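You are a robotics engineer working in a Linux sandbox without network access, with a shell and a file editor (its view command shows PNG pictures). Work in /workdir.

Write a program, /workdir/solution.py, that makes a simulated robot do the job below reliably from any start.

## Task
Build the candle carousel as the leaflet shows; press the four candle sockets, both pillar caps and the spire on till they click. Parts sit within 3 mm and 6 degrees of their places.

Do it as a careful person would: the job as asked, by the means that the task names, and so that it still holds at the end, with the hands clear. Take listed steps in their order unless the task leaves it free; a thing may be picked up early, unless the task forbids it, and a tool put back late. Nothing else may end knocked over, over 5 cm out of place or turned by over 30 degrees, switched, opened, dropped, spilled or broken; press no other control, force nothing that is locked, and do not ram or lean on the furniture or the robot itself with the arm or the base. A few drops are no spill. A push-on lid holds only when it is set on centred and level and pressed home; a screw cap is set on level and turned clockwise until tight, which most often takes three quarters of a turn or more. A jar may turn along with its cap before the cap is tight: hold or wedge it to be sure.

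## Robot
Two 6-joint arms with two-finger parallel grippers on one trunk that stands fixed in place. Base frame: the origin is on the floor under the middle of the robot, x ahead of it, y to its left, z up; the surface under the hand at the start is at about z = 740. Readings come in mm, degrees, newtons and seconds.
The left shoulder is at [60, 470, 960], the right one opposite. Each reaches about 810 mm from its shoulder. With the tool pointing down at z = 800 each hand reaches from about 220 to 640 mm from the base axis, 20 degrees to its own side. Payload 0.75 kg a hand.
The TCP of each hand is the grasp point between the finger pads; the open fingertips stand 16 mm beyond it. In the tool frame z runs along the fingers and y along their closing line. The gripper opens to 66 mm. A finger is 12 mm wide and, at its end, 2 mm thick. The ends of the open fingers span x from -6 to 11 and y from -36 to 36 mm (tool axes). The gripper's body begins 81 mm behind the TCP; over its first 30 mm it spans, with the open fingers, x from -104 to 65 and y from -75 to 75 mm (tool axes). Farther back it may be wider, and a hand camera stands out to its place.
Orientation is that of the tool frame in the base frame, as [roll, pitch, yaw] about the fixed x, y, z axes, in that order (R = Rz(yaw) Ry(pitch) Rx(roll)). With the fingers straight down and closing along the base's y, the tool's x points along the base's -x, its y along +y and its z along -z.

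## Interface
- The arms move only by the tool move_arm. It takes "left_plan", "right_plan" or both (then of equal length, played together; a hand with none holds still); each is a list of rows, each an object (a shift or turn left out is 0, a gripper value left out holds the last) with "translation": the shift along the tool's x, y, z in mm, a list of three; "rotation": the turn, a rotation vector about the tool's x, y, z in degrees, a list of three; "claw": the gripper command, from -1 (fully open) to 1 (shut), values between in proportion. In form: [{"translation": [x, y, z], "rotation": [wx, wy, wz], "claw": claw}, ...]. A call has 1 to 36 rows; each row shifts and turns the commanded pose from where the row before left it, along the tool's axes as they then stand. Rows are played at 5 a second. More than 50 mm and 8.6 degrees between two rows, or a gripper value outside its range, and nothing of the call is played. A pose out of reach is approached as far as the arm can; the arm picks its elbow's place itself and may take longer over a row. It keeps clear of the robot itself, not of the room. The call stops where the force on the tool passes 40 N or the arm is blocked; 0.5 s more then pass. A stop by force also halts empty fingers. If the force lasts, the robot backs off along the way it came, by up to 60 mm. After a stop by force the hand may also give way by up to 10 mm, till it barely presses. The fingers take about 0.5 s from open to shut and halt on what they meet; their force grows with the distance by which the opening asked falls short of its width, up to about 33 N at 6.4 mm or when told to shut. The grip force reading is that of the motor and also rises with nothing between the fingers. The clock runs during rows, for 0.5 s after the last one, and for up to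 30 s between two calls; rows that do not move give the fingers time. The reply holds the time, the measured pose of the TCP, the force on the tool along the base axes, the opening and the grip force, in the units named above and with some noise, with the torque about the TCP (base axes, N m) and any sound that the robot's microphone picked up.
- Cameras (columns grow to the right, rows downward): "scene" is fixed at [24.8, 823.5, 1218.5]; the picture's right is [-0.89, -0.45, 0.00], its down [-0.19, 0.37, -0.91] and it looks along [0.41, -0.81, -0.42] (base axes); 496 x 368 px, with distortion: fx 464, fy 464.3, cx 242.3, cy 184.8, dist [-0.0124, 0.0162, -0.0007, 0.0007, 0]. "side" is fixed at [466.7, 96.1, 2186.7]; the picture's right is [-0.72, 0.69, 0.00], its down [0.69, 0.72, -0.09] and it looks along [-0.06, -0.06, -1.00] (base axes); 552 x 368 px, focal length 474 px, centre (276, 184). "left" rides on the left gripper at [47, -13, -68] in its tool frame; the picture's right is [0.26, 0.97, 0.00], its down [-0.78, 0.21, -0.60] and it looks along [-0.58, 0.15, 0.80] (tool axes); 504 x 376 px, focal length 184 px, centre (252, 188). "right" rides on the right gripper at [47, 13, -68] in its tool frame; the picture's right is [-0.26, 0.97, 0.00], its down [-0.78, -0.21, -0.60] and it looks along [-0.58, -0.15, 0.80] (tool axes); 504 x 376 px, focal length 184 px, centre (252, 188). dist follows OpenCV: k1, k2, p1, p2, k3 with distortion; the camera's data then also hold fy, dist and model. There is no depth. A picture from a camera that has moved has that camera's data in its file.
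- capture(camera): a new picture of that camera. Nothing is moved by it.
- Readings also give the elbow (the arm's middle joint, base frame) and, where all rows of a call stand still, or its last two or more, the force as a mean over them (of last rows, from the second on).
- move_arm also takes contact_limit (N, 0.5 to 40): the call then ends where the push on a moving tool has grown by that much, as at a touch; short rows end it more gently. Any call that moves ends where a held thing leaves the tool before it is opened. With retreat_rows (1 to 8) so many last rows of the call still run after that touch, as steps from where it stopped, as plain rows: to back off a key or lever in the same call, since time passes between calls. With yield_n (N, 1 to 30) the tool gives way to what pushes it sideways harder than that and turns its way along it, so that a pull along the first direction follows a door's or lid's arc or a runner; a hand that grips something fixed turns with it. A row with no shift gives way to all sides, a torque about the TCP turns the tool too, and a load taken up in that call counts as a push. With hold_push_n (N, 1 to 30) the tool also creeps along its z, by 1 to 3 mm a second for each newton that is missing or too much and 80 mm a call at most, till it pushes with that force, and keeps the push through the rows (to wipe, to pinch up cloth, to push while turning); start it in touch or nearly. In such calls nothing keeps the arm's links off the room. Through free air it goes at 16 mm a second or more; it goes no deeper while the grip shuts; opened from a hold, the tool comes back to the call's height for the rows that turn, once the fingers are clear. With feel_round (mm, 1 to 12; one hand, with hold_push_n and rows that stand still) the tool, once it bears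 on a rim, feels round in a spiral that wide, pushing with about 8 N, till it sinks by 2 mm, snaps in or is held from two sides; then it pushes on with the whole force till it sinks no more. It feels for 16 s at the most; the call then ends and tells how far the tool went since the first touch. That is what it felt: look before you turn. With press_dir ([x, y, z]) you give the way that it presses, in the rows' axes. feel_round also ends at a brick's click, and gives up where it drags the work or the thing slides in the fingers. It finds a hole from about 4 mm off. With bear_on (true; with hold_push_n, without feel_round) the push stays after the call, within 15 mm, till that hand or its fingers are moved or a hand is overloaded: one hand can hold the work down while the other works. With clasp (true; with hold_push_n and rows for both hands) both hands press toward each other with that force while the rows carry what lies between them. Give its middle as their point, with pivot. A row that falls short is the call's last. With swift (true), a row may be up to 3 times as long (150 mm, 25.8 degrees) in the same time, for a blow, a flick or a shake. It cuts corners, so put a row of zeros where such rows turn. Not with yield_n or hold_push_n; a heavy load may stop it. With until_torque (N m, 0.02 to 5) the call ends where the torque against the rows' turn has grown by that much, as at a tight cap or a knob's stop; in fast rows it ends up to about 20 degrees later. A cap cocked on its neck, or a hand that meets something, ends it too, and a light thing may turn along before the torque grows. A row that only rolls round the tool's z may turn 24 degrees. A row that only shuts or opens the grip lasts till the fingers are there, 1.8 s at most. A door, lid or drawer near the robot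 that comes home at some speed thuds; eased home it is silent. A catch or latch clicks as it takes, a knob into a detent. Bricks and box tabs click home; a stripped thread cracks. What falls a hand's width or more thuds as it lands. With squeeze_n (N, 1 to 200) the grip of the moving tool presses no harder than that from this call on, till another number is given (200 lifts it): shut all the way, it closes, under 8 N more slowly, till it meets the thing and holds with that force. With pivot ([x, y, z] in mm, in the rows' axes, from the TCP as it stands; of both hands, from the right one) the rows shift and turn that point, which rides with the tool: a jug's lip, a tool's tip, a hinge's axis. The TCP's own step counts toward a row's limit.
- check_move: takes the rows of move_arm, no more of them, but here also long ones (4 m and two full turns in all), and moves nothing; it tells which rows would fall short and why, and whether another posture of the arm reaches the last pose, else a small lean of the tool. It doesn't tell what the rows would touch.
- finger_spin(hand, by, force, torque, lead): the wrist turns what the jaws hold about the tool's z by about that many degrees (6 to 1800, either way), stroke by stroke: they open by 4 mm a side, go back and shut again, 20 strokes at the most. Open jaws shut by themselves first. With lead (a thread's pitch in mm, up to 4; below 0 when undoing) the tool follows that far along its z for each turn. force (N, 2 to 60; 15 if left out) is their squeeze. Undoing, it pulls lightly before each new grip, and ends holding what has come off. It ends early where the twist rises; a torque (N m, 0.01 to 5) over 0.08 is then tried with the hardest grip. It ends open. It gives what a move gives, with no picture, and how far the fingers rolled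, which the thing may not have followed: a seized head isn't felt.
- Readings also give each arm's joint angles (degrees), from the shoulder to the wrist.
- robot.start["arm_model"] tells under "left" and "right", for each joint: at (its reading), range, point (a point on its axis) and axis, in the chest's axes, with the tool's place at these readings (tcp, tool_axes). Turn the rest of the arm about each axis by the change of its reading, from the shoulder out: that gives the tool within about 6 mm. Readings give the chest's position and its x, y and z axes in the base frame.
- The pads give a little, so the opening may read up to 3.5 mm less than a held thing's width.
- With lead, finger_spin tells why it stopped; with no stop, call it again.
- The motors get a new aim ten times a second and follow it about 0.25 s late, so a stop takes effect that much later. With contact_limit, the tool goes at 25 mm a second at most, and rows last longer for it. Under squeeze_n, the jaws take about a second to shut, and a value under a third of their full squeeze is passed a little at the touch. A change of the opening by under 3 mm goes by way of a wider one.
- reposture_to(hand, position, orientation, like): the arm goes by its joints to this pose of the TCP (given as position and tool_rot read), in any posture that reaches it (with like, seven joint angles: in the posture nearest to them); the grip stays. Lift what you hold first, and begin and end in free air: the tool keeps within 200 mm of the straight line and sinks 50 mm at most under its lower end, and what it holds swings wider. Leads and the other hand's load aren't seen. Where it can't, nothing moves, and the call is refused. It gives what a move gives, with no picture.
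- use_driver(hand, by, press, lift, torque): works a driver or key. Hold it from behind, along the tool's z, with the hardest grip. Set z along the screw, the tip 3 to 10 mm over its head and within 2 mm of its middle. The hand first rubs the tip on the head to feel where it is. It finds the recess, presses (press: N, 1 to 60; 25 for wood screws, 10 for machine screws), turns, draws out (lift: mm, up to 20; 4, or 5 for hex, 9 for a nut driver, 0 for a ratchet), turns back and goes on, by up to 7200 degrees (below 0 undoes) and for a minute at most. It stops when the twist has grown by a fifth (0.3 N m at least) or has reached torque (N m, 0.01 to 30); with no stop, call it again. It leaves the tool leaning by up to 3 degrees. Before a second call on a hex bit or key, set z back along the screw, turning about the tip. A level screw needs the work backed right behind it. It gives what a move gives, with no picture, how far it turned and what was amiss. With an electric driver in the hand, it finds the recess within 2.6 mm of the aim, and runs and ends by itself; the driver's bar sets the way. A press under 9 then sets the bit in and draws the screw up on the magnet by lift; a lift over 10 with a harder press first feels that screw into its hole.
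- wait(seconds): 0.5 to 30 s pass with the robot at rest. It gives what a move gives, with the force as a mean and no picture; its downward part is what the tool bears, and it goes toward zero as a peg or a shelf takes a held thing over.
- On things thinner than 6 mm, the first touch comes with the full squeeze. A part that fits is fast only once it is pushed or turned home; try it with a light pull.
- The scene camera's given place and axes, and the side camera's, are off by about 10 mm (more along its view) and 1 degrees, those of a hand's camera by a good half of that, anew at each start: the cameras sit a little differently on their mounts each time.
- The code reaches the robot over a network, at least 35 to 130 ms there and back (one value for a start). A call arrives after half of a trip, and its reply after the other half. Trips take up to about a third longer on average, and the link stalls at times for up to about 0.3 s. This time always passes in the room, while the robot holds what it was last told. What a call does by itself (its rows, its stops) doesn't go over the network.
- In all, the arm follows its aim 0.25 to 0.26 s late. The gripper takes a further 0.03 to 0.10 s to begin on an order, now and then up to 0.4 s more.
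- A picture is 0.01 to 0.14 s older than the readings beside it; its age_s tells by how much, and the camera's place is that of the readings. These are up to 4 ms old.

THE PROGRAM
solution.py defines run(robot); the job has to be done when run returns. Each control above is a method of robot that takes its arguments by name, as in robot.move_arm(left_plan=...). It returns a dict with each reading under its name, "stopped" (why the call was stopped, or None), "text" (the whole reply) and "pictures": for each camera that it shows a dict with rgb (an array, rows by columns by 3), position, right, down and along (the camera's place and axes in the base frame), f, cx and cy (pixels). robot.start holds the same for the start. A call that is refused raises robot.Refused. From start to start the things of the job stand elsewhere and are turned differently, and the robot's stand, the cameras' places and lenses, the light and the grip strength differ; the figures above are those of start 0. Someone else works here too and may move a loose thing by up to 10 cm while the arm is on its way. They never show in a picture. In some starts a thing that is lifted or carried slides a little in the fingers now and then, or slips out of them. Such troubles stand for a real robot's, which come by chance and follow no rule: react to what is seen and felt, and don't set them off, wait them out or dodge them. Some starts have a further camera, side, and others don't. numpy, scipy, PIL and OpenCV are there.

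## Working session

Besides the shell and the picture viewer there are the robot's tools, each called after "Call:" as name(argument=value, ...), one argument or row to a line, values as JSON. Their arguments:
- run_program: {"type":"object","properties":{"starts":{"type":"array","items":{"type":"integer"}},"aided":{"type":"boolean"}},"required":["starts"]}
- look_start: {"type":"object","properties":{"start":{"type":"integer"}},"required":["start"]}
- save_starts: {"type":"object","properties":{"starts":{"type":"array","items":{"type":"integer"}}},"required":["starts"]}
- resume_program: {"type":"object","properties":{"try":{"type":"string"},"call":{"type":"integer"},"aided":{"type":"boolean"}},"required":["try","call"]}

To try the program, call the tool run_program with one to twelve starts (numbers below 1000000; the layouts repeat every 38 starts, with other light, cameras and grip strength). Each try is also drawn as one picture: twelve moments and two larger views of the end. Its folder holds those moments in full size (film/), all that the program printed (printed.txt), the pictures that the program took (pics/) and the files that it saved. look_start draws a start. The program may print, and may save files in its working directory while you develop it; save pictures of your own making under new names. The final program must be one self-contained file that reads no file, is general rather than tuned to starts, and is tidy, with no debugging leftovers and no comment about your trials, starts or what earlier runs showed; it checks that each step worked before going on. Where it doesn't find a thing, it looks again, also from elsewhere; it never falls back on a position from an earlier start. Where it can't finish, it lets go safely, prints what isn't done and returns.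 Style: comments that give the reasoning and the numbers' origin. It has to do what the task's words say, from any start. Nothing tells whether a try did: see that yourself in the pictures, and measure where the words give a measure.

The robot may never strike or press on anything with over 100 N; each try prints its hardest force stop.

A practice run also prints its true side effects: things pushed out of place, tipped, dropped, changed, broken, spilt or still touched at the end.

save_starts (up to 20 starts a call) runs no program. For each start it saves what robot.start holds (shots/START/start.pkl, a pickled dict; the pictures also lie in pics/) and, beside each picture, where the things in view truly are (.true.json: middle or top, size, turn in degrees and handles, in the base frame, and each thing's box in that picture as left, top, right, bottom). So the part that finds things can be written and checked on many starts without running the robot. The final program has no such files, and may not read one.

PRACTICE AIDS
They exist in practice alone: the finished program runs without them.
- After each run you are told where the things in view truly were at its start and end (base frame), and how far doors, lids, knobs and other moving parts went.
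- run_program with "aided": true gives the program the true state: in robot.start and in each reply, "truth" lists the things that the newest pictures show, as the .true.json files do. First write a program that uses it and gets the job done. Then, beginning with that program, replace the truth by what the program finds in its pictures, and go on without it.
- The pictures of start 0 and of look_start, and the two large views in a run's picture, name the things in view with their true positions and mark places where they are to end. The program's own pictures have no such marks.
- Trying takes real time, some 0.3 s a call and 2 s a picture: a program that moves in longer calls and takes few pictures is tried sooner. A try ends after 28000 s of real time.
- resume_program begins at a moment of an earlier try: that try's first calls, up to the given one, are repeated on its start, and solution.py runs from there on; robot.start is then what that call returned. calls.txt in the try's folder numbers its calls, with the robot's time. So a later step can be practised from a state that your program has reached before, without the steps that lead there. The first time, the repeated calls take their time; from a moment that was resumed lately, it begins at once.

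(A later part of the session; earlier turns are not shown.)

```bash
        views = [self.picture(arm), self.picture(self.other(arm))]
        if not self.measure_carrier(self.base, views):
            raise Lost(self.base)
        pinched = carry(inverse(arm.grip), PINCH) if arm.held else 0 * UP
        spread = np.r_[[3] * 3, [4 * DEG] * 3]
        score = search(part, views, self.things, spread, pivot=pinched)
        if arm.held:
            # A part may have slid down between the pads or, if it rates poorly, swung round between them.
            score = search(part, views, self.things, [0, 0, 12, 0, 0, 0], count=80)
            trials, others = [(score, part.pose)], [thing for thing in self.things if thing is not part]
            for swing in np.arange(-40, 41, 8) * DEG if score < 0.3 else ():
                probe = Thing(part.shape, arm.pose @ shift(PINCH) @ turn(1, swing) @ shift(-PINCH) @ arm.grip)
                rating = search(probe, views, others, spread * [3, 3, 3, 1, 1, 1], pivot=pinched, count=1500)
                trials.append((rating - 0.04, probe.pose))
            score, part.pose = max(trials, key=lambda trial: trial[0])
        doubts = {part: (part.pose, pinched, [3, 3, 3, 5 * DEG, 5 * DEG, 5 * DEG * bool(part.shape.symmetry)])}
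        for host in seat.hosts:  # the holes leave the parts about 1 mm of play
            twist = 20 * DEG * bool(host.shape.symmetry)
            doubts[host] = host.pose, 0 * UP, [0.7, 0.7, 0.5, 0.5 * DEG, 0.5 * DEG, twist]
        confirmed, _ = fit(doubts, views, self.things, (4, 3, 2, 1.5))
        TRACE("   gauge", score, confirmed * 100, "off", origin(part.pose) - seat.home, "lean", lean(part.pose) / DEG, arm.held and step_between(arm.grip @ shift(pinched), inverse(arm.pose) @ part.pose @ shift(pinched)) * [1, 1, 1, 57, 57, 57])
        return confirmed[0]

    def line_up(self, arm, seat):
        """Brings the held part upright over the mouth, by what both cameras show."""
        part = arm.held
        for attempt in range(6):
            self.check_grip(arm)
            if self.gauge(arm, part, seat) < 0.45:
                raise Trouble(f"the {part.shape.name} is not seen in the fingers")
            arm.grip = inverse(arm.pose) @ part.pose
            skew = 0 if seat.yaw is None else wrap(seat.yaw - yaw_of(part.pose), np.pi)
            goal = standing(seat.mouth + HOVER * UP, yaw_of(part.pose) + skew)
            miss = origin(goal - part.pose)
            if max(lean(part.pose), 3 * abs(skew)) > (1.7 + 0.3 * attempt) * DEG or miss[2] > HOVER - 3:
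                goal = goal @ inverse(arm.grip)
                path = np.r_[arm.line_to(lift(6.0) @ goal, 4), arm.line_to(goal, 3, lift(6.0) @ goal)]
                if joint_room(path).min() < -8 * DEG or lean(part.pose) > 10 * DEG:
                    raise Trouble(f"the {part.shape.name} has shifted in the fingers")
                arm.follow(path)
                continue
            arm.settle(origin(arm.grip), origin(goal) - max(miss[2], 2) * UP, 0.7)
            if norm(miss[:2]) < 3:  # so short a shift can be trusted to the joints' readings
                return
        raise Trouble(f"the {part.shape.name} does not line up")

    def lower(self, arm, mouth, depth):
        """Feels the held part down through a mouth till it stops. Returns how far it has sunk.

        It has stopped when it stays behind its aim: by 2.5 mm (about 4 N) where it may meet
        the rim or the bottom, and by twice that on the way between.
        """
        foot = origin(arm.grip)
        aimed = mouth[2] - carry(arm.pose, foot)[2]
        while True:
            sunk = mouth[2] - carry(arm.pose, foot)[2]
            wary = abs(sunk) < 3 or sunk > depth - 2
            if aimed - sunk > (2.5 if wary else 5) or sunk > depth + 4:
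                TRACE("  lowered", sunk, "of", depth, carry(arm.pose, foot) - mouth, arm.clicked, arm.force)
                return sunk
            aimed += 1.7 if -6 < sunk < 3 or sunk > depth - 5 else 4
            arm.inch(foot, mouth - aimed * UP, aimed < -1)

    def press_home(self, arm, mouth):
        """Presses the held part down by 3 N more at a time till it clicks. Returns how far it has sunk."""
        foot = origin(arm.grip)
        track = shift((mouth - carry(arm.pose, foot)) * [0.7, 0.7, 0]) @ arm.pose
        for stage in range(8):
            flush = arm.clicked  # the click may come a millimetre early, so one more press follows it
            arm.press(PINCH, 3, track)
            sunk = mouth[2] - carry(arm.pose, foot)[2]
            TRACE("  press", stage, carry(arm.pose, foot) - mouth, arm.clicked, arm.force)
            on_rim = stage > 0 and sunk < 1.5 and not arm.clicked
            if flush or on_rim or arm.force > 31:  # at a reading of 40 N the robot would stop and back off
                break
        return sunk

    def insert(self, arm, seat, clicks):
        """Gets the held part so far into a seat that it cannot come out by itself."""
        for attempt in range(4):
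            self.line_up(arm, seat)
            # Later attempts scatter a little, in case the pictures mislead in the same way each time.
            mouth = seat.mouth + self.random.normal(0, 0.25 * attempt, 3) * [1, 1, 0]
            arm.clicked = False
            sunk = self.lower(arm, mouth, seat.depth)
            if clicks and sunk > -0.5:
                sunk = self.press_home(arm, mouth)
            if arm.clicked or sunk > max(seat.depth - 4, 3):
                return
            arm.relax()
            above = shift(seat.mouth + (HOVER + 5) * UP - carry(arm.pose, origin(arm.grip))) @ arm.pose
            arm.follow([*arm.line_to(above, 4), *arm.line_to(lift(-5.0) @ above, 3, above)])
        raise Trouble(f"the {arm.held.shape.name} does not go in")

    def way_to_put(self, arm, seat):
        """(cost, tool pose) for putting the held part in a seat, as it sits in the fingers."""
        space = Space(arm.side, HANDLING[arm.held.shape].width + FINGER_ROOM,
                      [thing for thing in self.things if thing is not arm.held])
        facing = turn(2, bearing(inverse(arm.grip)[:3, 1]) - np.pi / 2)
        poses = np.concatenate([seat.poses() @ turn(2, half) @ inverse(facing) for half in (0, np.pi)]
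                               if seat.tip else [seat.poses()])
        return space.best(poses @ inverse(arm.grip), rise=seat.rises(), least=1)

    def put(self, arm, seat, clicks=False):
        """Brings the held part to a seat and lets go of it there."""
        part, pose = arm.held, self.way_to_put(arm, seat)[1]
        if pose is None:
            raise Trouble(f"the {part.shape.name} cannot be put down as it is held")
        self.travel(arm, shift(seat.entry.mouth + HOVER * UP - seat.home) @ pose, 8)
        self.check_grip(arm)
        if seat.entry is not seat:
            self.watch(self.other(arm), seat.entry)
            self.insert(arm, seat.entry, False)
        if seat.hosts:
            self.watch(self.other(arm), seat)
            self.insert(arm, seat, clicks)
            part.seat, part.support = seat, self.base if part.shape is BAR else seat.hosts[0]
        else:
            self.lower(arm, seat.mouth, 0)
        self.let_go(arm, part.shape)
        if not (seat.hosts or seat.tip):
            part.pose = on_table(part.pose)

    def press_again(self, arm, part):
        """Grips a part that sits in its seat without a click anew and higher up, and presses."""
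        pose = self.ways_to_take(arm, part, [hand for _, hand in grasps(part)])
        cost, pose = min(pose, key=lambda way: way[0])
        if pose is not None:
            self.grab(arm, part, lift(1.5) @ pose, self.picture(self.other(arm)))
            self.press_home(arm, part.seat.mouth)
            self.let_go(arm, part.shape)

    def sits_right(self, arm, part):
        """Whether the pictures show a part within the task's 3 mm and 6 degrees of its place."""
        released = part.pose
        for look in range(2):
            if look:
                self.watch(self.other(arm), part.seat)
            part.pose = released if look else standing(part.seat.home, yaw_of(released))
            if self.gauge(arm, part, part.seat) < 0.45:
                part.pose = released
            elif norm(origin(part.pose) - part.seat.home) < 3 and lean(part.pose) < 6 * DEG:
                return True
        return False

E
python - <<'E'
import sys; sys.path.insert(0,'/workdir/dev')
from ed import *
between('p9','def ghost_carousel','    def table_spots','''def ghost_carousel(pose):
    """The carousel's tall parts as they will stand on a base at this pose."""
    return ([Thing(BASE, pose), Thing(TURNTABLE, pose @ lift(17.0)), Thing(BAR, pose @ lift(135.0))]
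            + [Thing(PILLAR, pose @ shift(hole - 13 * UP)) for hole in PILLAR_HOLES]
            + [Thing(CANDLE, pose @ shift(hole + 3 * UP)) for hole in SOCKET_HOLES])


class Builder(Handler):
    def __init__(self, robot):
        super().__init__(robot)
        self.missing = []  # parts that are being looked for
        self.prepared = False

    def costs_to_take(self, arm, part, ghosts=()):
        """Per grasp of a part, what it costs this arm to take it so."""
        costs, hands = zip(*grasps(part))
        return costs + costs_of(self.ways_to_take(arm, part, hands, ghosts))

    def cheapest_move(self, parts, seats, ghosts=()):
        """The easiest way to bring one of some like parts to one of the seats."""
        moves, hands = [Move(np.inf, None, None, None, None)], np.array([hand for _, hand in grasps(parts[0])])
        for arm in self.arms:
            takes = np.array([self.costs_to_take(arm, part) for part in parts])
            usable = takes.min(0) < np.inf
            for seat in seats if usable.any() else ():
                puts = self.ways(arm, parts[0].shape, seat.poses(), hands[usable], seat.rises(), [*self.things, *ghosts])
                totals = takes[:, usable] + costs_of(puts)
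                index, grasp = np.unravel_index(totals.argmin(), totals.shape)
                moves.append(Move(totals.min(), arm, parts[index], hands[usable][grasp], seat))
        return min(moves, key=lambda move: move.cost)

''')
sub('p9','''against an awkward direct move
''','''against an awkward direct move
PATIENCE = 7          # so many setbacks in a row, with no part built in between, end the job

Move = collections.namedtuple("Move", "cost arm part hand seat")
''')
sub('p9','''        cost, arm, _, grasp, seat = self.cheapest_move([part], spots, ghosts)
        TRACE("ASIDE", part.shape.name, origin(part.pose), cost, arm and (arm.side, grasp, seat.mouth))
        if arm is None:
            raise Trouble(f"the {part.shape.name} cannot be moved out of the way")
        self.move(arm, part, grasp, seat)''','''        move = self.cheapest_move([part], spots, ghosts)
        if move.arm is None:
            raise Trouble(f"the {part.shape.name} cannot be moved out of the way")
        TRACE("ASIDE", part.shape.name, move.arm.side, "cost", move.cost, origin(part.pose), move.seat.mouth)
        self.carry_out(move)''')
sub('p9','''                now, later = (min(costs_of(self.ways_to_take(arm, part, extra)).min() for arm in self.arms)''','''                now, later = (min(self.costs_to_take(arm, part, extra).min() for arm in self.arms)''')
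between('p9','    def draw_base(self, station):','    def turn_table(','''    def draw_base(self, station):
        """Slides the base over the table with the shut fingers in its middle hole."""
        def plan(arm):
            hands = np.concatenate([hand_attitude(np.arange(0, 360, 10) * DEG, tilt) for tilt in TILTS])
            start = Space(arm.side, 0, [thing for thing in self.things if thing is not self.base])
            later = Space(arm.side, 0, [thing for thing in self.things if carrier_of(thing) is not self.base])
            way = station - origin(self.base.pose)
            return start.best(shift(carry(self.base.pose, 20 * UP)) @ hands @ shift(-tips), 3 * hands[:, 2, 2], (0, 25),
                              judge=lambda pose: sum(later.best(shift([k * way]) @ pose)[0] for k in (0.3, 0.6, 1)))

        tips = np.array([5.0, 0.0, 14.0])
        arm = min(self.arms, key=lambda arm: plan(arm)[0])
        pose = plan(arm)[1]
        if pose is None:
            return  # it is then built where it stands
        self.rest(self.other(arm))
        self.inspect(arm, self.base, pose)
        arm.set_opening(0)
        self.travel(arm, shift(carry(self.base.pose, 27 * UP) - carry(pose, tips)) @ pose, 12)
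        if not self.measure(self.base, [self.picture(arm)], 6):
            raise Lost(self.base)
        arm.grip, hole = shift(tips), carry(self.base.pose, BASE.height * UP)
        arm.settle(tips, hole + 5 * UP, 2)
        if self.lower(arm, hole, 6) < 3:
            raise Lost(self.base)
        # In short legs, as the hand climbs under the load. The fingers have 5 mm of play in the hole.
        start, way = lift(-2.0) @ arm.pose, (station - origin(self.base.pose)) * [1, 1, 0]
        ends = shift(np.linspace(0 * way, way + 12 * unit(way), int(norm(way) / 30) + 3)) @ start
        climb = 0.0
        for before, after in zip(ends, ends[1:]):
            arm.follow(arm.line_to(lift(-climb) @ after, 5, lift(-climb) @ before))
            climb = np.clip(climb + origin(arm.pose - start)[2] - 2.5, 0, 8)
            TRACE("  leg", origin(arm.pose - after), climb, arm.force)
        self.relocate(self.base, shift((origin(arm.pose - start) - 5 * unit(way)) * [1, 1, 0]) @ self.base.pose)
        arm.relax()
        self.rise(arm, 30)
        self.inspect(arm, self.base, arm.pose)
        TRACE("DRAWN", origin(self.base.pose), yaw_of(self.base.pose) / DEG)

    def occupants(self, seat):
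        return [part for part in self.things if seat == part.seat]

    def shared_spots(self, shape):
        """Free spots on the table, as far as may be within the reach of both arms."""
        return self.table_spots(shape, ((self.reaches().max(0) - 500).clip(0) / 100) ** 2)

    def easy_spots(self, shape, arm, count):
        """Free spots on the table at which an arm can hold its hand in most ways."""
        costs = ((self.reaches()[self.arms.index(arm)] - 430) / 60) ** 2
        return self.table_spots(shape, np.where(abs(GRID[..., 1]) < 480, costs, np.inf), count=count)

    def waysides(self, part):
        """Seats in which a part can stay while it changes hands or grasps."""
        shape, seats = part.shape, []
        if shape is CANDLE:
            seats = [Seat([socket], SOCKET.height * UP, HANDLING[shape].depth) for socket in self.built(SOCKET)]
        elif shape in (SOCKET, PILLAR):
            seats = [Seat([self.base], hole, HANDLING[shape].depth) for hole in PILLAR_HOLES]
        elif shape in LOOSE_PARTS:
            seats = self.shared_spots(shape)
        for arm in self.arms if has_fallen(part) else ():
            height = origin(part.pose)[2] - part.skin[:, 2].min()
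            for spot in self.easy_spots(shape, arm, 2):
                seats += [spot] * (shape not in (PILLAR, TURNTABLE))
                # It may also be laid down anew, turned so that the hand can come at it from its top.
                for yaw in bearing(shoulder(arm.side) - spot.mouth) + np.array([-70, 0, 70]) * DEG:
                    foot = spot.mouth + height * UP - shape.middle[2] * heading(yaw)
                    seats.append(Seat([], foot, 0, yaw, lean(part.pose)))
        return [seat for seat in seats if not self.occupants(seat)]

    def first_leg(self, parts, seat, direct):
        """The first of two moves that bring a part to a seat, if they are easier than the direct one."""
        shape, limit, chosen = parts[0].shape, direct.cost, direct
        for wayside in self.waysides(parts[0]):
            if norm(wayside.mouth - seat.mouth) > 10:
                onward = self.cheapest_move([Thing(shape, wayside.poses()[0])], [seat]).cost
                if has_fallen(parts[0]):  # standing it up or turning it is a gain even if more moves must follow
                    onward = min(onward, 60 if wayside.tip else 15)
                if HAND_OVER_COST + onward < limit:
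                    move = self.cheapest_move(parts, [wayside])
                    if HAND_OVER_COST + onward + move.cost < limit:
                        limit, chosen = HAND_OVER_COST + onward + move.cost, move
        return chosen

''')
sub('p9','for _, hand in grasps(TURNTABLE):','for _, hand in grasps(turntable):')
sub('p9','''        for thing in [turntable] + self.riders(turntable):
            thing.pose = turns[-1] @ thing.pose
''','''        self.relocate(turntable, turns[-1] @ turntable.pose)
''')
between('p9','    def advance(self, shape, seats):','','''    def advance(self, shape, seats):
        """Makes one move toward filling one of the seats."""
        parts = [thing for thing in self.things if thing.shape is shape and not thing.built]
        # The seat farthest from the parts' own arm comes first, while the near ones are still free.
        side = min(SIDES, key=lambda side: sum(norm(part.middle - shoulder(side)) for part in parts))
        seats = sorted(seats, key=lambda seat: -norm(seat.mouth - shoulder(side)))
        choice = [seat for seat in seats if self.occupants(seat)][:1] or seats if shape is TREE else seats[:1]
        parts = self.occupants(choice[0]) or [part for part in parts if has_fallen(part)][:1] or parts
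        move = self.cheapest_move(parts, choice)
        if shape is TREE and move.cost > 5:
            turntable = seats[0].hosts[0]
            angle = wrap(bearing(shoulder(side) - turntable.middle) - bearing(choice[-1].mouth - turntable.middle))
            if abs(angle) > 25 * DEG and self.turn_table(turntable, angle):
                return
        if move.cost > HAND_OVER_COST + 2:
            move = self.first_leg(parts, choice[-1], move)
        if move.arm is None:
            raise Trouble(f"no hand can bring a {shape.name} to its place")
        final = any(move.seat is seat for seat in choice)
        clicks = final and HANDLING[shape].clicks
        TRACE("MOVE", shape.name, move.arm.side, "cost", move.cost, "tilt", round(180 - lean(move.hand) / DEG), origin(move.part.pose), move.seat.mouth, "final" if final else "relay")
        if not (self.carry_out(move, clicks) and final):
            return
        right = self.sits_right(move.arm, move.part)
        for _ in range(2):
            if clicks and not move.arm.clicked:
                self.press_again(move.arm, move.part)
                right = self.sits_right(move.arm, move.part)
        TRACE("PLACED", shape.name, origin(move.part.pose) - move.seat.home, lean(move.part.pose) / DEG, right, TRUTH(move.part))
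        move.part.built = right or clicks and move.arm.clicked
        if not move.part.built:
            raise Lost(move.part)

    def carry_out(self, move, clicks=False):
        """Takes a part and puts it in its seat. False if it had to be stood on the table instead."""
        arm = move.arm
        self.take(arm, move.part, move.hand)
        for attempt in range(PATIENCE):
            seat = move.seat
            # A part that has swung far round in the fingers is better taken anew.
            if attempt > 2 or attempt and self.way_to_put(arm, seat)[0] > move.cost + 2 * HAND_OVER_COST:
                seat = self.parking_spot(arm) or seat
            try:
                self.put(arm, seat, clicks)
                return seat is move.seat
            except Trouble as trouble:
                if not arm.held:
                    raise
                self.check_grip(arm)
                self.recover(trouble)
        raise GiveUp(f"the {move.part.shape.name} cannot be put down")

    def parking_spot(self, arm):
        """A spot on the table where the held part can stand, or None; the two slender ones would topple."""
        shape = arm.held.shape
        spots = [] if shape in (PILLAR, TURNTABLE) else self.easy_spots(shape, arm, 4) + self.shared_spots(shape)
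        costs = [self.way_to_put(arm, spot)[0] for spot in spots]
        return spots[np.argmin(costs)] if min(costs, default=np.inf) < np.inf else None

    def built(self, shape):
        return [thing for thing in self.things if thing.shape is shape and thing.built]

    def leaflet(self):
        """The leaflet's steps 2 to 11, as a shape and the hosts and mouths of its places."""
        base = [self.base]
        yield SOCKET, [(base, hole) for hole in SOCKET_HOLES]
        yield BUSH, [(base, BASE.height * UP)]
        yield TURNTABLE, [(self.built(BUSH), BUSH.height * UP)]
        yield TREE, [(self.built(TURNTABLE), hole) for hole in TREE_HOLES]
        yield PILLAR, [(base, hole) for hole in PILLAR_HOLES]
        yield CANDLE, [([socket], SOCKET.height * UP) for socket in self.built(SOCKET)]
        yield BAR, [(self.built(PILLAR), PILLAR.height * UP)]
        yield CAP, [([pillar], PILLAR.height * UP) for pillar in self.built(PILLAR)]
        yield FAN, [(self.built(TURNTABLE), TURNTABLE.height * UP)]
        # The spire goes on the spindle too, but the fan's hub shows the spindle's place better.
        yield SPIRE, [(self.built(FAN), HANDLING[FAN].depth * UP)]

    def open_step(self):
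        """The shape and the unfilled seats of the first step that is not done, or None."""
        for shape, places in self.leaflet():
            seats = [Seat(hosts, mouth, HANDLING[shape].depth) for hosts, mouth in places]
            if shape is BAR:
                seats[0].entry = Seat(self.built(TURNTABLE), TURNTABLE.height * UP, 30, seats[0].yaw)
            seats = [seat for seat in seats if not any(part.built for part in self.occupants(seat))]
            if seats:
                return shape, seats
        return None

    def still_there(self, thing, views):
        """False where the views ought to show a thing, and do not."""
        near = best_views(thing, views, self.things)
        if sum(len(view.outline(thing, self.things, 3.5)[1]) for view in near) < 25:
            return True
        return self.measure(thing, near, 5)

    def find_anew(self, shape, views):
        """The likeliest loose part of a shape, standing or fallen, on the table or on a carrier, or None."""
        carriers = taken_by([thing for thing in self.things if thing.shape in (BASE, *STOCK)])
        found = []
        for level, allowed in ((0.0, IN_REACH & (self.depth > 0)), (BASE.height, carriers)):
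            for attitudes in [standing_attitudes(shape), *fallen_attitudes(shape)]:
                found += find(shape, lift(level) @ attitudes, views, self.things, allowed, 3)
        for score, thing in sorted(found, key=lambda pair: -pair[0]):
            TRACE("FOUND", shape.name, origin(thing.pose), lean(thing.pose) / DEG, score)
            if self.measure(thing, best_views(thing, views, self.things), 4):
                return thing
        return None

    def reconcile(self, views):
        """Brings the places of the things in line with some new views."""
        for carrier in [thing for thing in self.things if thing.shape in (BASE, *STOCK)]:
            if not self.still_there(carrier, views):
                found = find(carrier.shape, standing_attitudes(carrier.shape), views,
                             [thing for thing in self.things if carrier_of(thing) is not carrier],
                             norm(GRID - origin(carrier.pose)) < 180, 2)
                for _, seen in found[:1]:
                    yaw = yaw_of(carrier.pose) + wrap(yaw_of(seen.pose) - yaw_of(carrier.pose), np.pi)
                    if carrier is self.base and norm(origin(seen.pose - carrier.pose)) > 20:
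                        self.prepared = bool(self.built(BUSH))  # with its hole free, it can be drawn back
                    self.relocate(carrier, standing(origin(seen.pose), yaw))
                    self.measure_carrier(carrier, best_views(carrier, views, self.things))
        for part in list(self.things):
            loose = part.shape in HANDLING and not part.built and all(arm.held is not part for arm in self.arms)
            if loose and not self.still_there(part, views):
                self.things.remove(part)
                self.missing.append(part)
        for part in list(self.missing):
            near = best_views(part, views, self.things)
            found = part if part.support and near and self.measure(part, near, 8) else self.find_anew(part.shape, views)
            if found:
                self.missing.remove(part)
                self.things.append(found)

    def withdraw(self):
        """Lifts both hands off whatever they are at, and sends the empty ones to their rest."""
        for arm in self.arms:
            if not arm.held and 3 < arm.opening < 25:
                arm.set_opening(arm.opening + FINGER_ROOM, 4)
            if self.space(arm, alone=True).clearance(arm.q[None])[0] < 12:
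                arm.anchor()
                self.rise(arm, 25)
        for arm in sorted(self.arms, key=lambda arm: -arm.opening):  # one that only watched goes first
            if not arm.held:
                self.rest(arm)

    def recover(self, trouble):
        """Takes the hands back after a step went wrong, and looks for what is lost."""
        TRACE("TROUBLE", trouble)
        if isinstance(trouble, Lost) and trouble.thing not in self.things + self.missing:
            self.missing.append(trouble.thing)
        for _ in range(3):
            with contextlib.suppress(Trouble):
                self.withdraw()
                break
        if isinstance(trouble, Lost):
            views = []
            # First where it was, then farther and farther around: a round part may roll.
            for offset in np.r_[np.zeros((2, 3)), ring(200, 0, 4)]:
                views += self.look_around((self.missing + [trouble.thing])[0].middle + offset)
                self.reconcile(views)
                if not self.missing:
                    return
            raise GiveUp("not to be found: " + ", ".join(part.shape.name for part in self.missing))

    def build(self):
        """Works through the leaflet till it is done or one step has failed too often."""
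        setbacks = collections.Counter()
        while not self.things or self.open_step():
            done = sum(thing.built for thing in self.things)
            try:
                if not self.things:
                    self.get_bearings()
                if not self.prepared:
                    self.prepare()
                    self.prepared = True
                setbacks[done] += 0.5  # moves that build nothing must not go on for ever either
                if setbacks[done] > PATIENCE:
                    raise GiveUp("a step keeps going wrong")
                self.advance(*self.open_step())
            except Trouble as trouble:
                setbacks[done] += 1 if self.things else 3
                if setbacks[done] > PATIENCE:
                    raise GiveUp(str(trouble)) from trouble
                self.recover(trouble)

    def clear_hands(self):
        """Sets down whatever a hand still holds and takes both hands away."""
        for arm in self.arms:
            with contextlib.suppress(Trouble):
                if arm.held:
                    self.put(arm, self.parking_spot(arm) or self.easy_spots(arm.held.shape, arm, 1)[0])
            with contextlib.suppress(Trouble):
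                if arm.held:  # with no free spot in reach, it is set on whatever is below
                    self.lower(arm, np.r_[carry(arm.pose, origin(arm.grip))[:2], TABLE], 0)
                    self.let_go(arm, arm.held.shape)
        with contextlib.suppress(Trouble):
            self.withdraw()


def run(robot):
    builder = Builder(robot)
    try:
        builder.build()
    except (GiveUp, robot.Refused) as reason:
        counts = collections.Counter(LOOSE_PARTS) + collections.Counter(s for stock in STOCK.values() for s, _ in stock)
        left = counts - collections.Counter(thing.shape for thing in builder.things if thing.built)
        print(f"Not finished ({reason}). Still to be fitted:",
              ", ".join(f"{left[shape]} x {shape.name}" for shape in HANDLING if left[shape]))
    builder.clear_hands()
''')
sub('p9','''        if cost == np.inf:
            raise Trouble("no hand can turn the turntable")
''','''        if cost == np.inf:
            return False
''')
sub('p9','''        self.let_go(arm, TURNTABLE)
''','''        self.let_go(arm, TURNTABLE)
        return True
''')
sub('p9','''by the angle or as far toward it as one stroke goes."""''','''as far toward an angle as one stroke goes; false if none does."""''')
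E
cat dev/dry.py dev/dryall.sh
```

```text
"""plan-only run of the whole job on the things found in a logged survey"""
import sys; sys.path.insert(0,'/workdir/dev')
import lab
from lab import *
OUT=[]
lab.TRUTH=lambda p:''
def tr(*a):
    if a[0]=='MOVE': OUT.append('%s%s%.0f%s'%(a[1].split()[-1][:3],a[2][0].upper(),a[4],'' if a[-1]=='final' else '~'))
    if a[0]=='ASIDE': OUT.append('aside:%s%.0f'%(a[1].split()[-1][:3],a[3]))
    if a[0]=='TURN': OUT.append('turn%d/%.0f'%(a[4]*10,a[1]))
    if a[0]=='STATION': OUT.append('(%.0f,%.0f)->(%.0f,%.0f) y%.0f'%(*a[1][:2],*a[2][:2],a[3]))
    if a[0]=='  travel' and a[4]<3: OUT.append('gap%.0f'%a[4])
    if a[0]=='  viewpoint' and (a[4]>2.5 or a[3]>290): OUT.append('view%.0f/%.1f'%(a[3],a[4]))
    if VERB: print(*a)
VERB=os.environ.get('V'); lab.TRACE=tr
class DA(FA):
    line_to=Arm.line_to; reply={'clock':0}; rows=0
    def follow(s,path,opening=None):
        if joint_room(np.array(path)).min()<-6*DEG: OUT.append('limit%.0f'%(joint_room(np.array(path)).min()/DEG))
        s.reading=path[-1]-s.errors[:6]; DA.rows+=len(path)+4
    def set_opening(s,w,rows=1): s.opening=w or s.width; DA.rows+=5
    def inch(s,p,t): s.follow([backward(s.side,shift(t-carry(s.pose,p))@s.pose)]); return np.zeros(3)
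    def settle(s,p,t,tol): return s.inch(p,t)
    def press(s,*a): pass
class Dry(Builder):
    def __init__(s,run):
        s.arms=[DA(x) for x in SIDES]; s.floor=TABLE; s.random=np.random.default_rng(0); s.run=run; s.missing=[]; s.prepared=False; s.patience=0
    def get_bearings(s):
        f=f'/workdir/tmp/inv_{s.run}.pkl'
        if not os.path.exists(f):
            L=load(s.run); L=[e for e in L if not e['things']]; A={x:FA(x,L[-1]['errors'][x]) for x in SIDES}; V=[vw(e,A) for e in L]
            s.base=find(BASE,standing_attitudes(BASE),V,[],IN_REACH,1)[0][1]
            T,m=s.inventory(V); print([x.name for x in m]) if m else 0
            pickle.dump(([(t.shape.name,t.pose,T.index(t.support) if t.support else None) for t in T],s.depth),open(f,'wb'))
        R,s.depth=pickle.load(open(f,'rb')); s.things=[Thing(SH[n],p) for n,p,_ in R]; s.base=s.things[0]
        for t,r in zip(s.things,R): t.support=None if r[2] is None else s.things[r[2]]
        for a in s.arms: a.reading=backward(a.side,survey_pose(a.side,*SURVEY[0])); a.width=0
    def picture(s,a): return None
    def measure(s,part,*a,**k):
        for x in s.arms: x.width=HANDLING[part.shape].width if part.shape in HANDLING else 0
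        return True
    def gauge(s,*a,**k): return True
    def recover(s,t): raise GiveUp(str(t))
    def lower(s,arm,seat): arm.inch(origin(arm.grip),seat.home); arm.clicked=True; return 0
if __name__=='__main__':
  for run in sys.argv[1:]:
    OUT.clear(); t=time.time(); DA.rows=0
    try: d=Dry(run); d.get_bearings(); d.build()
    except (Trouble,GiveUp) as e: OUT.append('FAIL '+str(e))
    print(run[4:],' '.join(OUT),'| cpu %.0f rows %.0fs'%(time.time()-t,DA.rows/5),flush=True)
#!/bin/bash
cd /workdir; ls tmp/inv_*.pkl | sed 's/.*inv_//; s/.pkl//' | xargs -P2 -n1 python dev/dry.py 2>&1
```

```bash
cd /workdir && ls && ls src dev tmp | head -120 && wc -l src/*.py dev/*.py
```

```text
__pycache__
dev
pics
runs
shots
solution.py
src
start0
tmp
dev:
dry.py
dryall.sh
e1.py
e2.py
e3.py
e4.py
ed.py
lab.py
mk.sh
show.py
sum.sh
tail.py
trace.py
x0.py

src:
p0_head.py
p1_geometry.py
p2_arm.py
p3_shapes.py
p4_vision.py
p4b_finding.py
p5_calibration.py
p6_planning.py
p7_bench.py
p8_handling.py
p9_job.py

tmp:
a.png
an.py
an2.py
an3.py
b.png
b1.png
b2.png
bl.py
cal.py
cal0.pkl
cal2.py
cal3.py
crop.py
d1.txt
d2.txt
e2.py
f1.py
f2.py
feas.py
fit0.py
fit1.py
g1.py
g_0.txt
g_12.txt
g_20.txt
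g_3.txt
g_5.txt
g_7.txt
hand.py
inv_013_start3.pkl
inv_013_start7.pkl
lag.py
lag2.py
lag3.py
lay.py
lens.py
lm.py
m.py
mont.py
o1
o2
o2.txt
ov.py
ov2.py
ov3.py
prof.py
rd.py
rect.py
seq.py
src_ctx4
src_old
t.py
t1.py
t10.py
t11.py
t2.py
t3.py
t4.py
t5.py
t6.py
t7.py
t8.py
t9.py
top.py
tri.py
    14 src/p0_head.py
   169 src/p1_geometry.py
   201 src/p2_arm.py
   199 src/p3_shapes.py
   270 src/p4_vision.py
   102 src/p4b_finding.py
    77 src/p5_calibration.py
   141 src/p6_planning.py
   206 src/p7_bench.py
   386 src/p8_handling.py
   433 src/p9_job.py
    50 dev/dry.py
    76 dev/e1.py
    30 dev/e2.py
    11 dev/e3.py
    25 dev/e4.py
     6 dev/ed.py
    86 dev/lab.py
    10 dev/show.py
    54 dev/tail.py
    23 dev/trace.py
    68 dev/x0.py
  2637 total
```

```bash
cd /workdir && cat src/p0* src/p1* src/p2*
```

```text
"""Builds the candle carousel."""
import collections
import contextlib
import functools
import itertools
import re

import cv2
import numpy as np
from scipy.sparse.csgraph import dijkstra
from scipy.spatial import ConvexHull
from scipy.spatial.distance import cdist
from scipy.spatial.transform import Rotation

# ---------------------------------------------------------------------------
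# Geometry. Poses are 4x4 matrices, lengths are mm, angles are radians unless a
# name says otherwise. Most functions take stacks of poses as well as one.
# ---------------------------------------------------------------------------
DEG = np.pi / 180
UP = np.array([0.0, 0.0, 1.0])
TABLE = 740.0


def norm(v):
    return np.sqrt((np.asarray(v, float) ** 2).sum(-1))


def unit(v):
    return v / np.maximum(norm(v), 1e-9)[..., None]


def wrap(angle, period=2 * np.pi):
    return (angle + period / 2) % period - period / 2


def bearing(v):
    return np.arctan2(v[..., 1], v[..., 0])


def heading(angle):
    return np.stack([np.cos(angle), np.sin(angle), np.zeros_like(angle, float)], -1)


def shift(v):
    v = np.asarray(v, float)
    pose = np.zeros(v.shape[:-1] + (4, 4)) + np.eye(4)
    pose[..., :3, 3] = v
    return pose


def lift(height):
    return shift(np.multiply.outer(height, UP))


def turn(axis, angle):
    """A turn about the x (0), y (1) or z (2) axis."""
    pose = np.zeros(np.shape(angle) + (4, 4)) + np.eye(4)
    i, j = (axis + 1) % 3, (axis + 2) % 3
    pose[..., i, i] = pose[..., j, j] = np.cos(angle)
    pose[..., j, i] = np.sin(angle)
    pose[..., i, j] = -np.sin(angle)
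    return pose


def spin(rotation_vector):
    v = np.asarray(rotation_vector, float)
    pose = np.zeros(v.shape[:-1] + (4, 4)) + np.eye(4)
    matrices = Rotation.from_rotvec(v.reshape(-1, 3)).as_matrix()
    pose[..., :3, :3] = matrices.reshape(v.shape[:-1] + (3, 3))
    return pose


def inverse(pose):
    return np.linalg.inv(pose)


def origin(pose):
    return pose[..., :3, 3]


def carry(pose, points):
    """Points given in a pose's frame, in the frame that the pose is given in."""
    points = np.asarray(points, float)
    if points.ndim == 1:
        return pose[..., :3, :3] @ points + origin(pose)
    return points @ np.swapaxes(pose[..., :3, :3], -1, -2) + origin(pose)[..., None, :]


def nudged(pose, step):
    """The pose shifted by step[:3] and turned about its origin by step[3:], in base axes."""
    step = np.asarray(step, float)
    moved = spin(step[..., 3:]) @ pose
    moved[..., :3, 3] = origin(pose) + step[..., :3]
    return moved


def step_between(start, end):
    """The step for which nudged(start, step) is end."""
    rotation = Rotation.from_matrix(end[:3, :3] @ start[:3, :3].T)
    return np.r_[origin(end) - origin(start), rotation.as_rotvec()]


def lean(pose):
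    return np.arccos(np.clip(pose[..., 2, 2], -1, 1))


def yaw_of(pose):
    return bearing(pose[..., :3, 0])


def standing(position, yaw=0.0):
    return shift(position) @ turn(2, yaw)


def on_table(pose):
    return standing([*origin(pose)[:2], TABLE], yaw_of(pose))


def hand_attitude(yaw, tilt):
    """Fingers down, then tilted forward along yaw; the pads stay upright planes."""
    return turn(2, yaw) @ turn(1, np.pi - np.asarray(tilt))


# ---------------------------------------------------------------------------
# Kinematics. The link lengths are those of robot.start["arm_model"].
# ---------------------------------------------------------------------------
SIDES = {"left": 1, "right": -1}
UPPER_ARM = np.array([59.55, 0.0, 300.0])
FOREARM = 300.0
HAND_LENGTH = 199.7
JOINT_AXES = (2, 1, 1, 2, 1, 2)
# Narrower than the joints' ranges: the waist keeps the forearm off the trunk, and the elbow
# and the wrist's pitch avoid the stretched positions, where the robot tracks a pose poorly.
JOINT_LOW = np.array([-75, -50, 38, -160, 16, -165]) * DEG
JOINT_HIGH = np.array([75, 68, 160, 160, 121, 165]) * DEG


def shoulder(side):
    return np.array([60.0, 470.0 * SIDES[side], 960.0])


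def joint_frames(side, q):
    """The frames of the six joints and, last, that of the tool."""
    q = np.asarray(q, float)
    links = (0 * UP, UPPER_ARM, FOREARM * UP, 0 * UP, 0 * UP, HAND_LENGTH * UP)
    pose, frames = shift(shoulder(side)), []
    for j, (axis, link) in enumerate(zip(JOINT_AXES, links)):
        frames.append(pose @ turn(axis, q[..., j]))
        pose = frames[-1] @ shift(link)
    return frames + [pose]


def forward(side, q):
    return joint_frames(side, q)[-1]


def jacobian(side, q, point):
    """How a point that rides with the tool shifts, and the tool turns, with each joint."""
    frames = joint_frames(side, q)
    axes = np.array([frame[:3, axis] for frame, axis in zip(frames, JOINT_AXES)])
    levers = point - np.array([origin(frame) for frame in frames[:6]])
    return np.c_[np.cross(axes, levers), axes].T


def backward(side, pose):
    """Joint angles for a tool pose, elbow up. Out of reach, the elbow comes out stretched."""
    wrist = origin(pose) - HAND_LENGTH * pose[..., :3, 2] - shoulder(side)
    upper, crook = norm(UPPER_ARM), np.arctan2(UPPER_ARM[0], UPPER_ARM[2])
    cosine = (norm(wrist) ** 2 - upper ** 2 - FOREARM ** 2) / (2 * upper * FOREARM)
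    bend = np.arccos(np.clip(cosine, -1, 1))
    waist = bearing(wrist)
    pitch = (np.arctan2(norm(wrist[..., :2]), wrist[..., 2]) - crook
             - np.arctan2(FOREARM * np.sin(bend), upper + FOREARM * np.cos(bend)))
    m = turn(1, -(pitch + bend + crook)) @ turn(2, -waist) @ pose
    return np.stack([waist, pitch, bend + crook, np.arctan2(m[..., 1, 2], m[..., 0, 2]),
                     lean(m), np.arctan2(m[..., 2, 1], -m[..., 2, 0])], -1)


def joint_room(q):
    """How far the tightest joint is from its limit; negative where it is beyond."""
    return np.minimum(q - JOINT_LOW, JOINT_HIGH - q).min(-1)



# ---------------------------------------------------------------------------
# One arm. Its readings are off by a fixed angle in each joint, and each joint is
# a soft spring with dry friction, so all aims are worked out joint by joint.
# ---------------------------------------------------------------------------
# Joint springs in N mm per radian. They give the 0.15 N/mm sideways and 0.7 N/mm
# downwards with which the tool yields.
STIFFNESS = np.array([43, 265, 227, 78, 37, 10.4]) * 1000
# The share of the way to its aim that a joint at rest creeps during one call.
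CREEP = np.array([0.2, 0.02, 0.25, 0.05, 0.3, 0.3])
# Each call lands about 0.55 mm off along each axis; these six shifts have that spread.
SCATTER = 0.95 * np.r_[np.eye(3), -np.eye(3)]
FULL_OPENING = 66
ROWS_PER_CALL = 36


class Trouble(Exception):
    """A step did not work out; the caller may look again and retry."""


class GiveUp(Exception):
    """The job cannot be finished."""


class Lost(Trouble):
    """A thing is not where it was thought to be."""

    def __init__(self, thing):
        super().__init__(f"the {thing.shape.name} is not where it was")
        self.thing = thing


def shoulder_load(q):
    return max(np.sin(q[1] + 0.2), -0.3)


def sag(q):
    """How far gravity takes each joint beyond its aim."""
    return np.array([0, 0.58 + 0.88 * shoulder_load(q), 0.45, 0, 0.1, 0]) * DEG


def slack(q):
    """How far friction lets each joint stay behind, either way."""
    return np.array([0.15, 0.58 + 0.48 * shoulder_load(q), 0.45, 0.17, 0.25, 0.17]) * DEG


class Arm:
    def __init__(self, robot, side, arms):
        self.robot, self.side, self.arms = robot, side, arms
        self.errors = np.zeros(12)  # six joint offsets, then the camera's shift and turn
        self.way = np.ones(6)       # the direction in which each joint last moved
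        self.bias = np.zeros(6)     # what sag() lacks in the present posture
        self.held = None
        self.grip = None            # pose of the held thing in the tool's frame
        self.clicked = False
        self.read(robot.start)
        self.aim = self.reading - sag(self.q)

    @property
    def q(self):
        return self.reading + self.errors[:6]

    @property
    def pose(self):
        return forward(self.side, self.q)

    @property
    def pull(self):
        """How far each joint would move on if it had no friction and touched nothing."""
        return self.aim + sag(self.q) + self.bias - self.reading

    def mirrored(self, angles):
        """The robot counts its three roll joints the other way round on the left."""
        return angles * np.where(np.array(JOINT_AXES) == 2, -SIDES[self.side], 1)

    def read(self, reply):
        """Takes over a reply. The tool's place refines the joint angles, rounded to 0.1 degree."""
        q = self.mirrored(np.delete(reply[self.side + "_joint angles"], 2) * DEG)
        rotation = Rotation.from_euler("xyz", reply[self.side + "_tool_rot"], degrees=True)
        told = shift(reply[self.side + "_position"]) @ spin(rotation.as_rotvec())
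        noise = np.r_[[0.08] * 3, [0.06 * DEG] * 3, [0.03 * DEG] * 6]
        slopes = np.r_[jacobian(self.side, q, origin(told)), np.eye(6)]
        misses = np.r_[step_between(forward(self.side, q), told), np.zeros(6)]
        self.reading = q + np.linalg.lstsq(slopes / noise[:, None], misses / noise, rcond=None)[0]
        self.opening, self.force = reply[self.side + "_grip_width"], norm(reply[self.side + "_force"])

    def command(self, control, **arguments):
        """Calls one of the robot's controls. The idle arm is read too, since it creeps."""
        reply = control(**arguments)
        for arm in self.arms:
            arm.read(reply)
        for sound in re.findall(r"snap|click|pop", str(reply.get("heard"))):
            self.clicked = sound != "pop"  # a pop is a click that has come undone
        return reply

    def anchor(self):
        """Rows are relative, so this tells the robot our aim outright: stay where you are."""
        aim = self.reading - sag(self.q)
        pose = forward(self.side, aim)
        with contextlib.suppress(self.robot.Refused):
            self.command(self.robot.reposture_to, hand=self.side, position=origin(pose).tolist(),
                         orientation=Rotation.from_matrix(pose[:3, :3]).as_euler("xyz", degrees=True).tolist(),
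                         like=np.insert(self.mirrored(aim) / DEG, 2, 0).tolist())
            self.aim, self.bias = aim, np.zeros(6)

    def play(self, aims, openings=()):
        """Sends joint aims as rows, one each where the rows' size limits allow."""
        rows, marks = [], [self.aim]
        for aim in aims:
            stride = step_between(forward(self.side, marks[-1]), forward(self.side, aim))
            count = int(max(norm(stride[:3]) / 44, norm(stride[3:]) / (7.5 * DEG))) + 1
            marks.extend(np.linspace(marks[-1], aim, count + 1)[1:])
        poses = forward(self.side, marks)
        for before, after in zip(poses, poses[1:]):
            step = step_between(np.eye(4), inverse(before) @ after)
            rows.append({"translation": step[:3].tolist(), "rotation": (step[3:] / DEG).tolist()})
        for row, width in zip(rows, openings):
            row["claw"] = float(np.clip(1 - 2 * width / FULL_OPENING, -1, 1))
        for first in range(0, len(rows), ROWS_PER_CALL):
            plan = rows[first:first + ROWS_PER_CALL]
            stopped = self.command(self.robot.move_arm, **{self.side + "_plan": plan})["stopped"]
            self.aim = marks[first + len(plan)]
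            # The hardest press winds a joint up by 4 degrees; more means that rows were cut short.
            if stopped or (abs(self.pull) > slack(self.q) + 6 * DEG).any():
                for arm in self.arms:  # a stop makes the robot aim both arms where they are
                    arm.aim = arm.reading
                    arm.anchor()
                raise Trouble(f"the {self.side} arm did not get there: {stopped or 'it fell short'}")

    def follow(self, path):
        """Moves through true joint angles, taking up each joint's slack where it reverses."""
        aims, last = [], self.q
        for q in path:
            moving = abs(q - last) > 0.04 * DEG
            self.way = np.where(moving, np.sign(q - last), self.way)
            last = np.where(moving, q, last)
            aims.append(q - self.errors[:6] - sag(q) + self.way * slack(q))
        self.play(aims + aims[-1:])
        self.bias += self.way * slack(self.q) - self.pull

    def line_to(self, goal, stride, start=None):
        """Joint angles along a straight line, about stride mm apart, easing in and out."""
        start = self.pose if start is None else start
        step = step_between(start, goal)
        count = int((norm(step[:3]) + 150 * norm(step[3:])) / stride) + 2
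        shares = (1 - np.cos(np.linspace(0, np.pi, count + 1)[1:])) / 2
        return backward(self.side, nudged(start, shares[:, None] * step))

    def set_opening(self, width, rows=1):
        """Moves the fingers alone, spread over so many rows."""
        self.play([self.aim] * (rows + 2), np.linspace(self.opening, width, rows + 1)[1:])

    def inch(self, point, target, free=True):
        """One small pure shift that, in free air, should bring a point of the tool to a target.

        A row that turns the tool lands a few tenths of a degree off, a pure shift does not.
        The shift is picked by predicting which joints it will carry out of their slack.
        """
        want, before, play = target - carry(self.pose, point), self.reading, slack(self.q)
        per_mm = inverse(jacobian(self.side, self.aim, origin(forward(self.side, self.aim))))[:, :3]
        effect = jacobian(self.side, self.q, carry(self.pose, point))[:3]
        step = want
        for span in (10, 4, 1.6, 0.6, 0.2):
            steps = step + span * box_corners(*[np.linspace(-1, 1, 11)] * 3)
            pulls = self.pull + (steps[:, None] + SCATTER) @ per_mm.T
            misses = np.clip(CREEP * pulls, pulls - play, pulls + play) @ effect.T - want
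            costs = (norm(misses * [1, 1, 0.5]) ** 2).mean(1) + (0.08 * norm(steps - want)) ** 2
            step = steps[costs.argmin()]
        shares = np.linspace(0, 1, int(norm(step) / 3) + 3)[1:, None]
        self.play(backward(self.side, shift(shares * step) @ forward(self.side, self.aim)))
        moved = abs(self.reading - before) > 0.06 * DEG + CREEP * play
        self.way = np.where(moved, np.sign(self.reading - before), self.way)
        if free:  # a joint that has moved is at one end of its slack, and no joint is beyond an end
            self.bias += 0.6 * (np.where(moved, self.way * play, self.pull.clip(-play, play)) - self.pull)
        miss = target - carry(self.pose, point)
        TRACE("    inch", self.side, "want", want, "step", step, "miss", miss)
        return miss

    def settle(self, point, target, tolerance):
        """Inches till a point of the tool is over its target and about level with it."""
        miss = target - carry(self.pose, point)
        for _ in range(5):
            if norm(miss * [1, 1, 0.5]) < tolerance:
                break
            miss = self.inch(point, target)
        return miss

    def press(self, point, force, track):
        """Bears down by so many N more at a point of the tool, keeping it plumb under the pose track.

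        Winding up each joint's spring, unlike a deeper aim, does not also bend the wrist.
        """
        wound = -force * jacobian(self.side, self.q, carry(self.pose, point))[2] / STIFFNESS
        astray = self.q - backward(self.side, lift(origin(self.pose - track)[2]) @ track)
        self.play(np.linspace(self.aim, self.aim + wound - 0.8 * astray, 3)[1:])

    def relax(self):
        """Takes all push off the joints without moving them."""
        self.bias = np.zeros(6)
        self.play(np.linspace(self.aim, self.aim - self.pull, 4)[1:])
```

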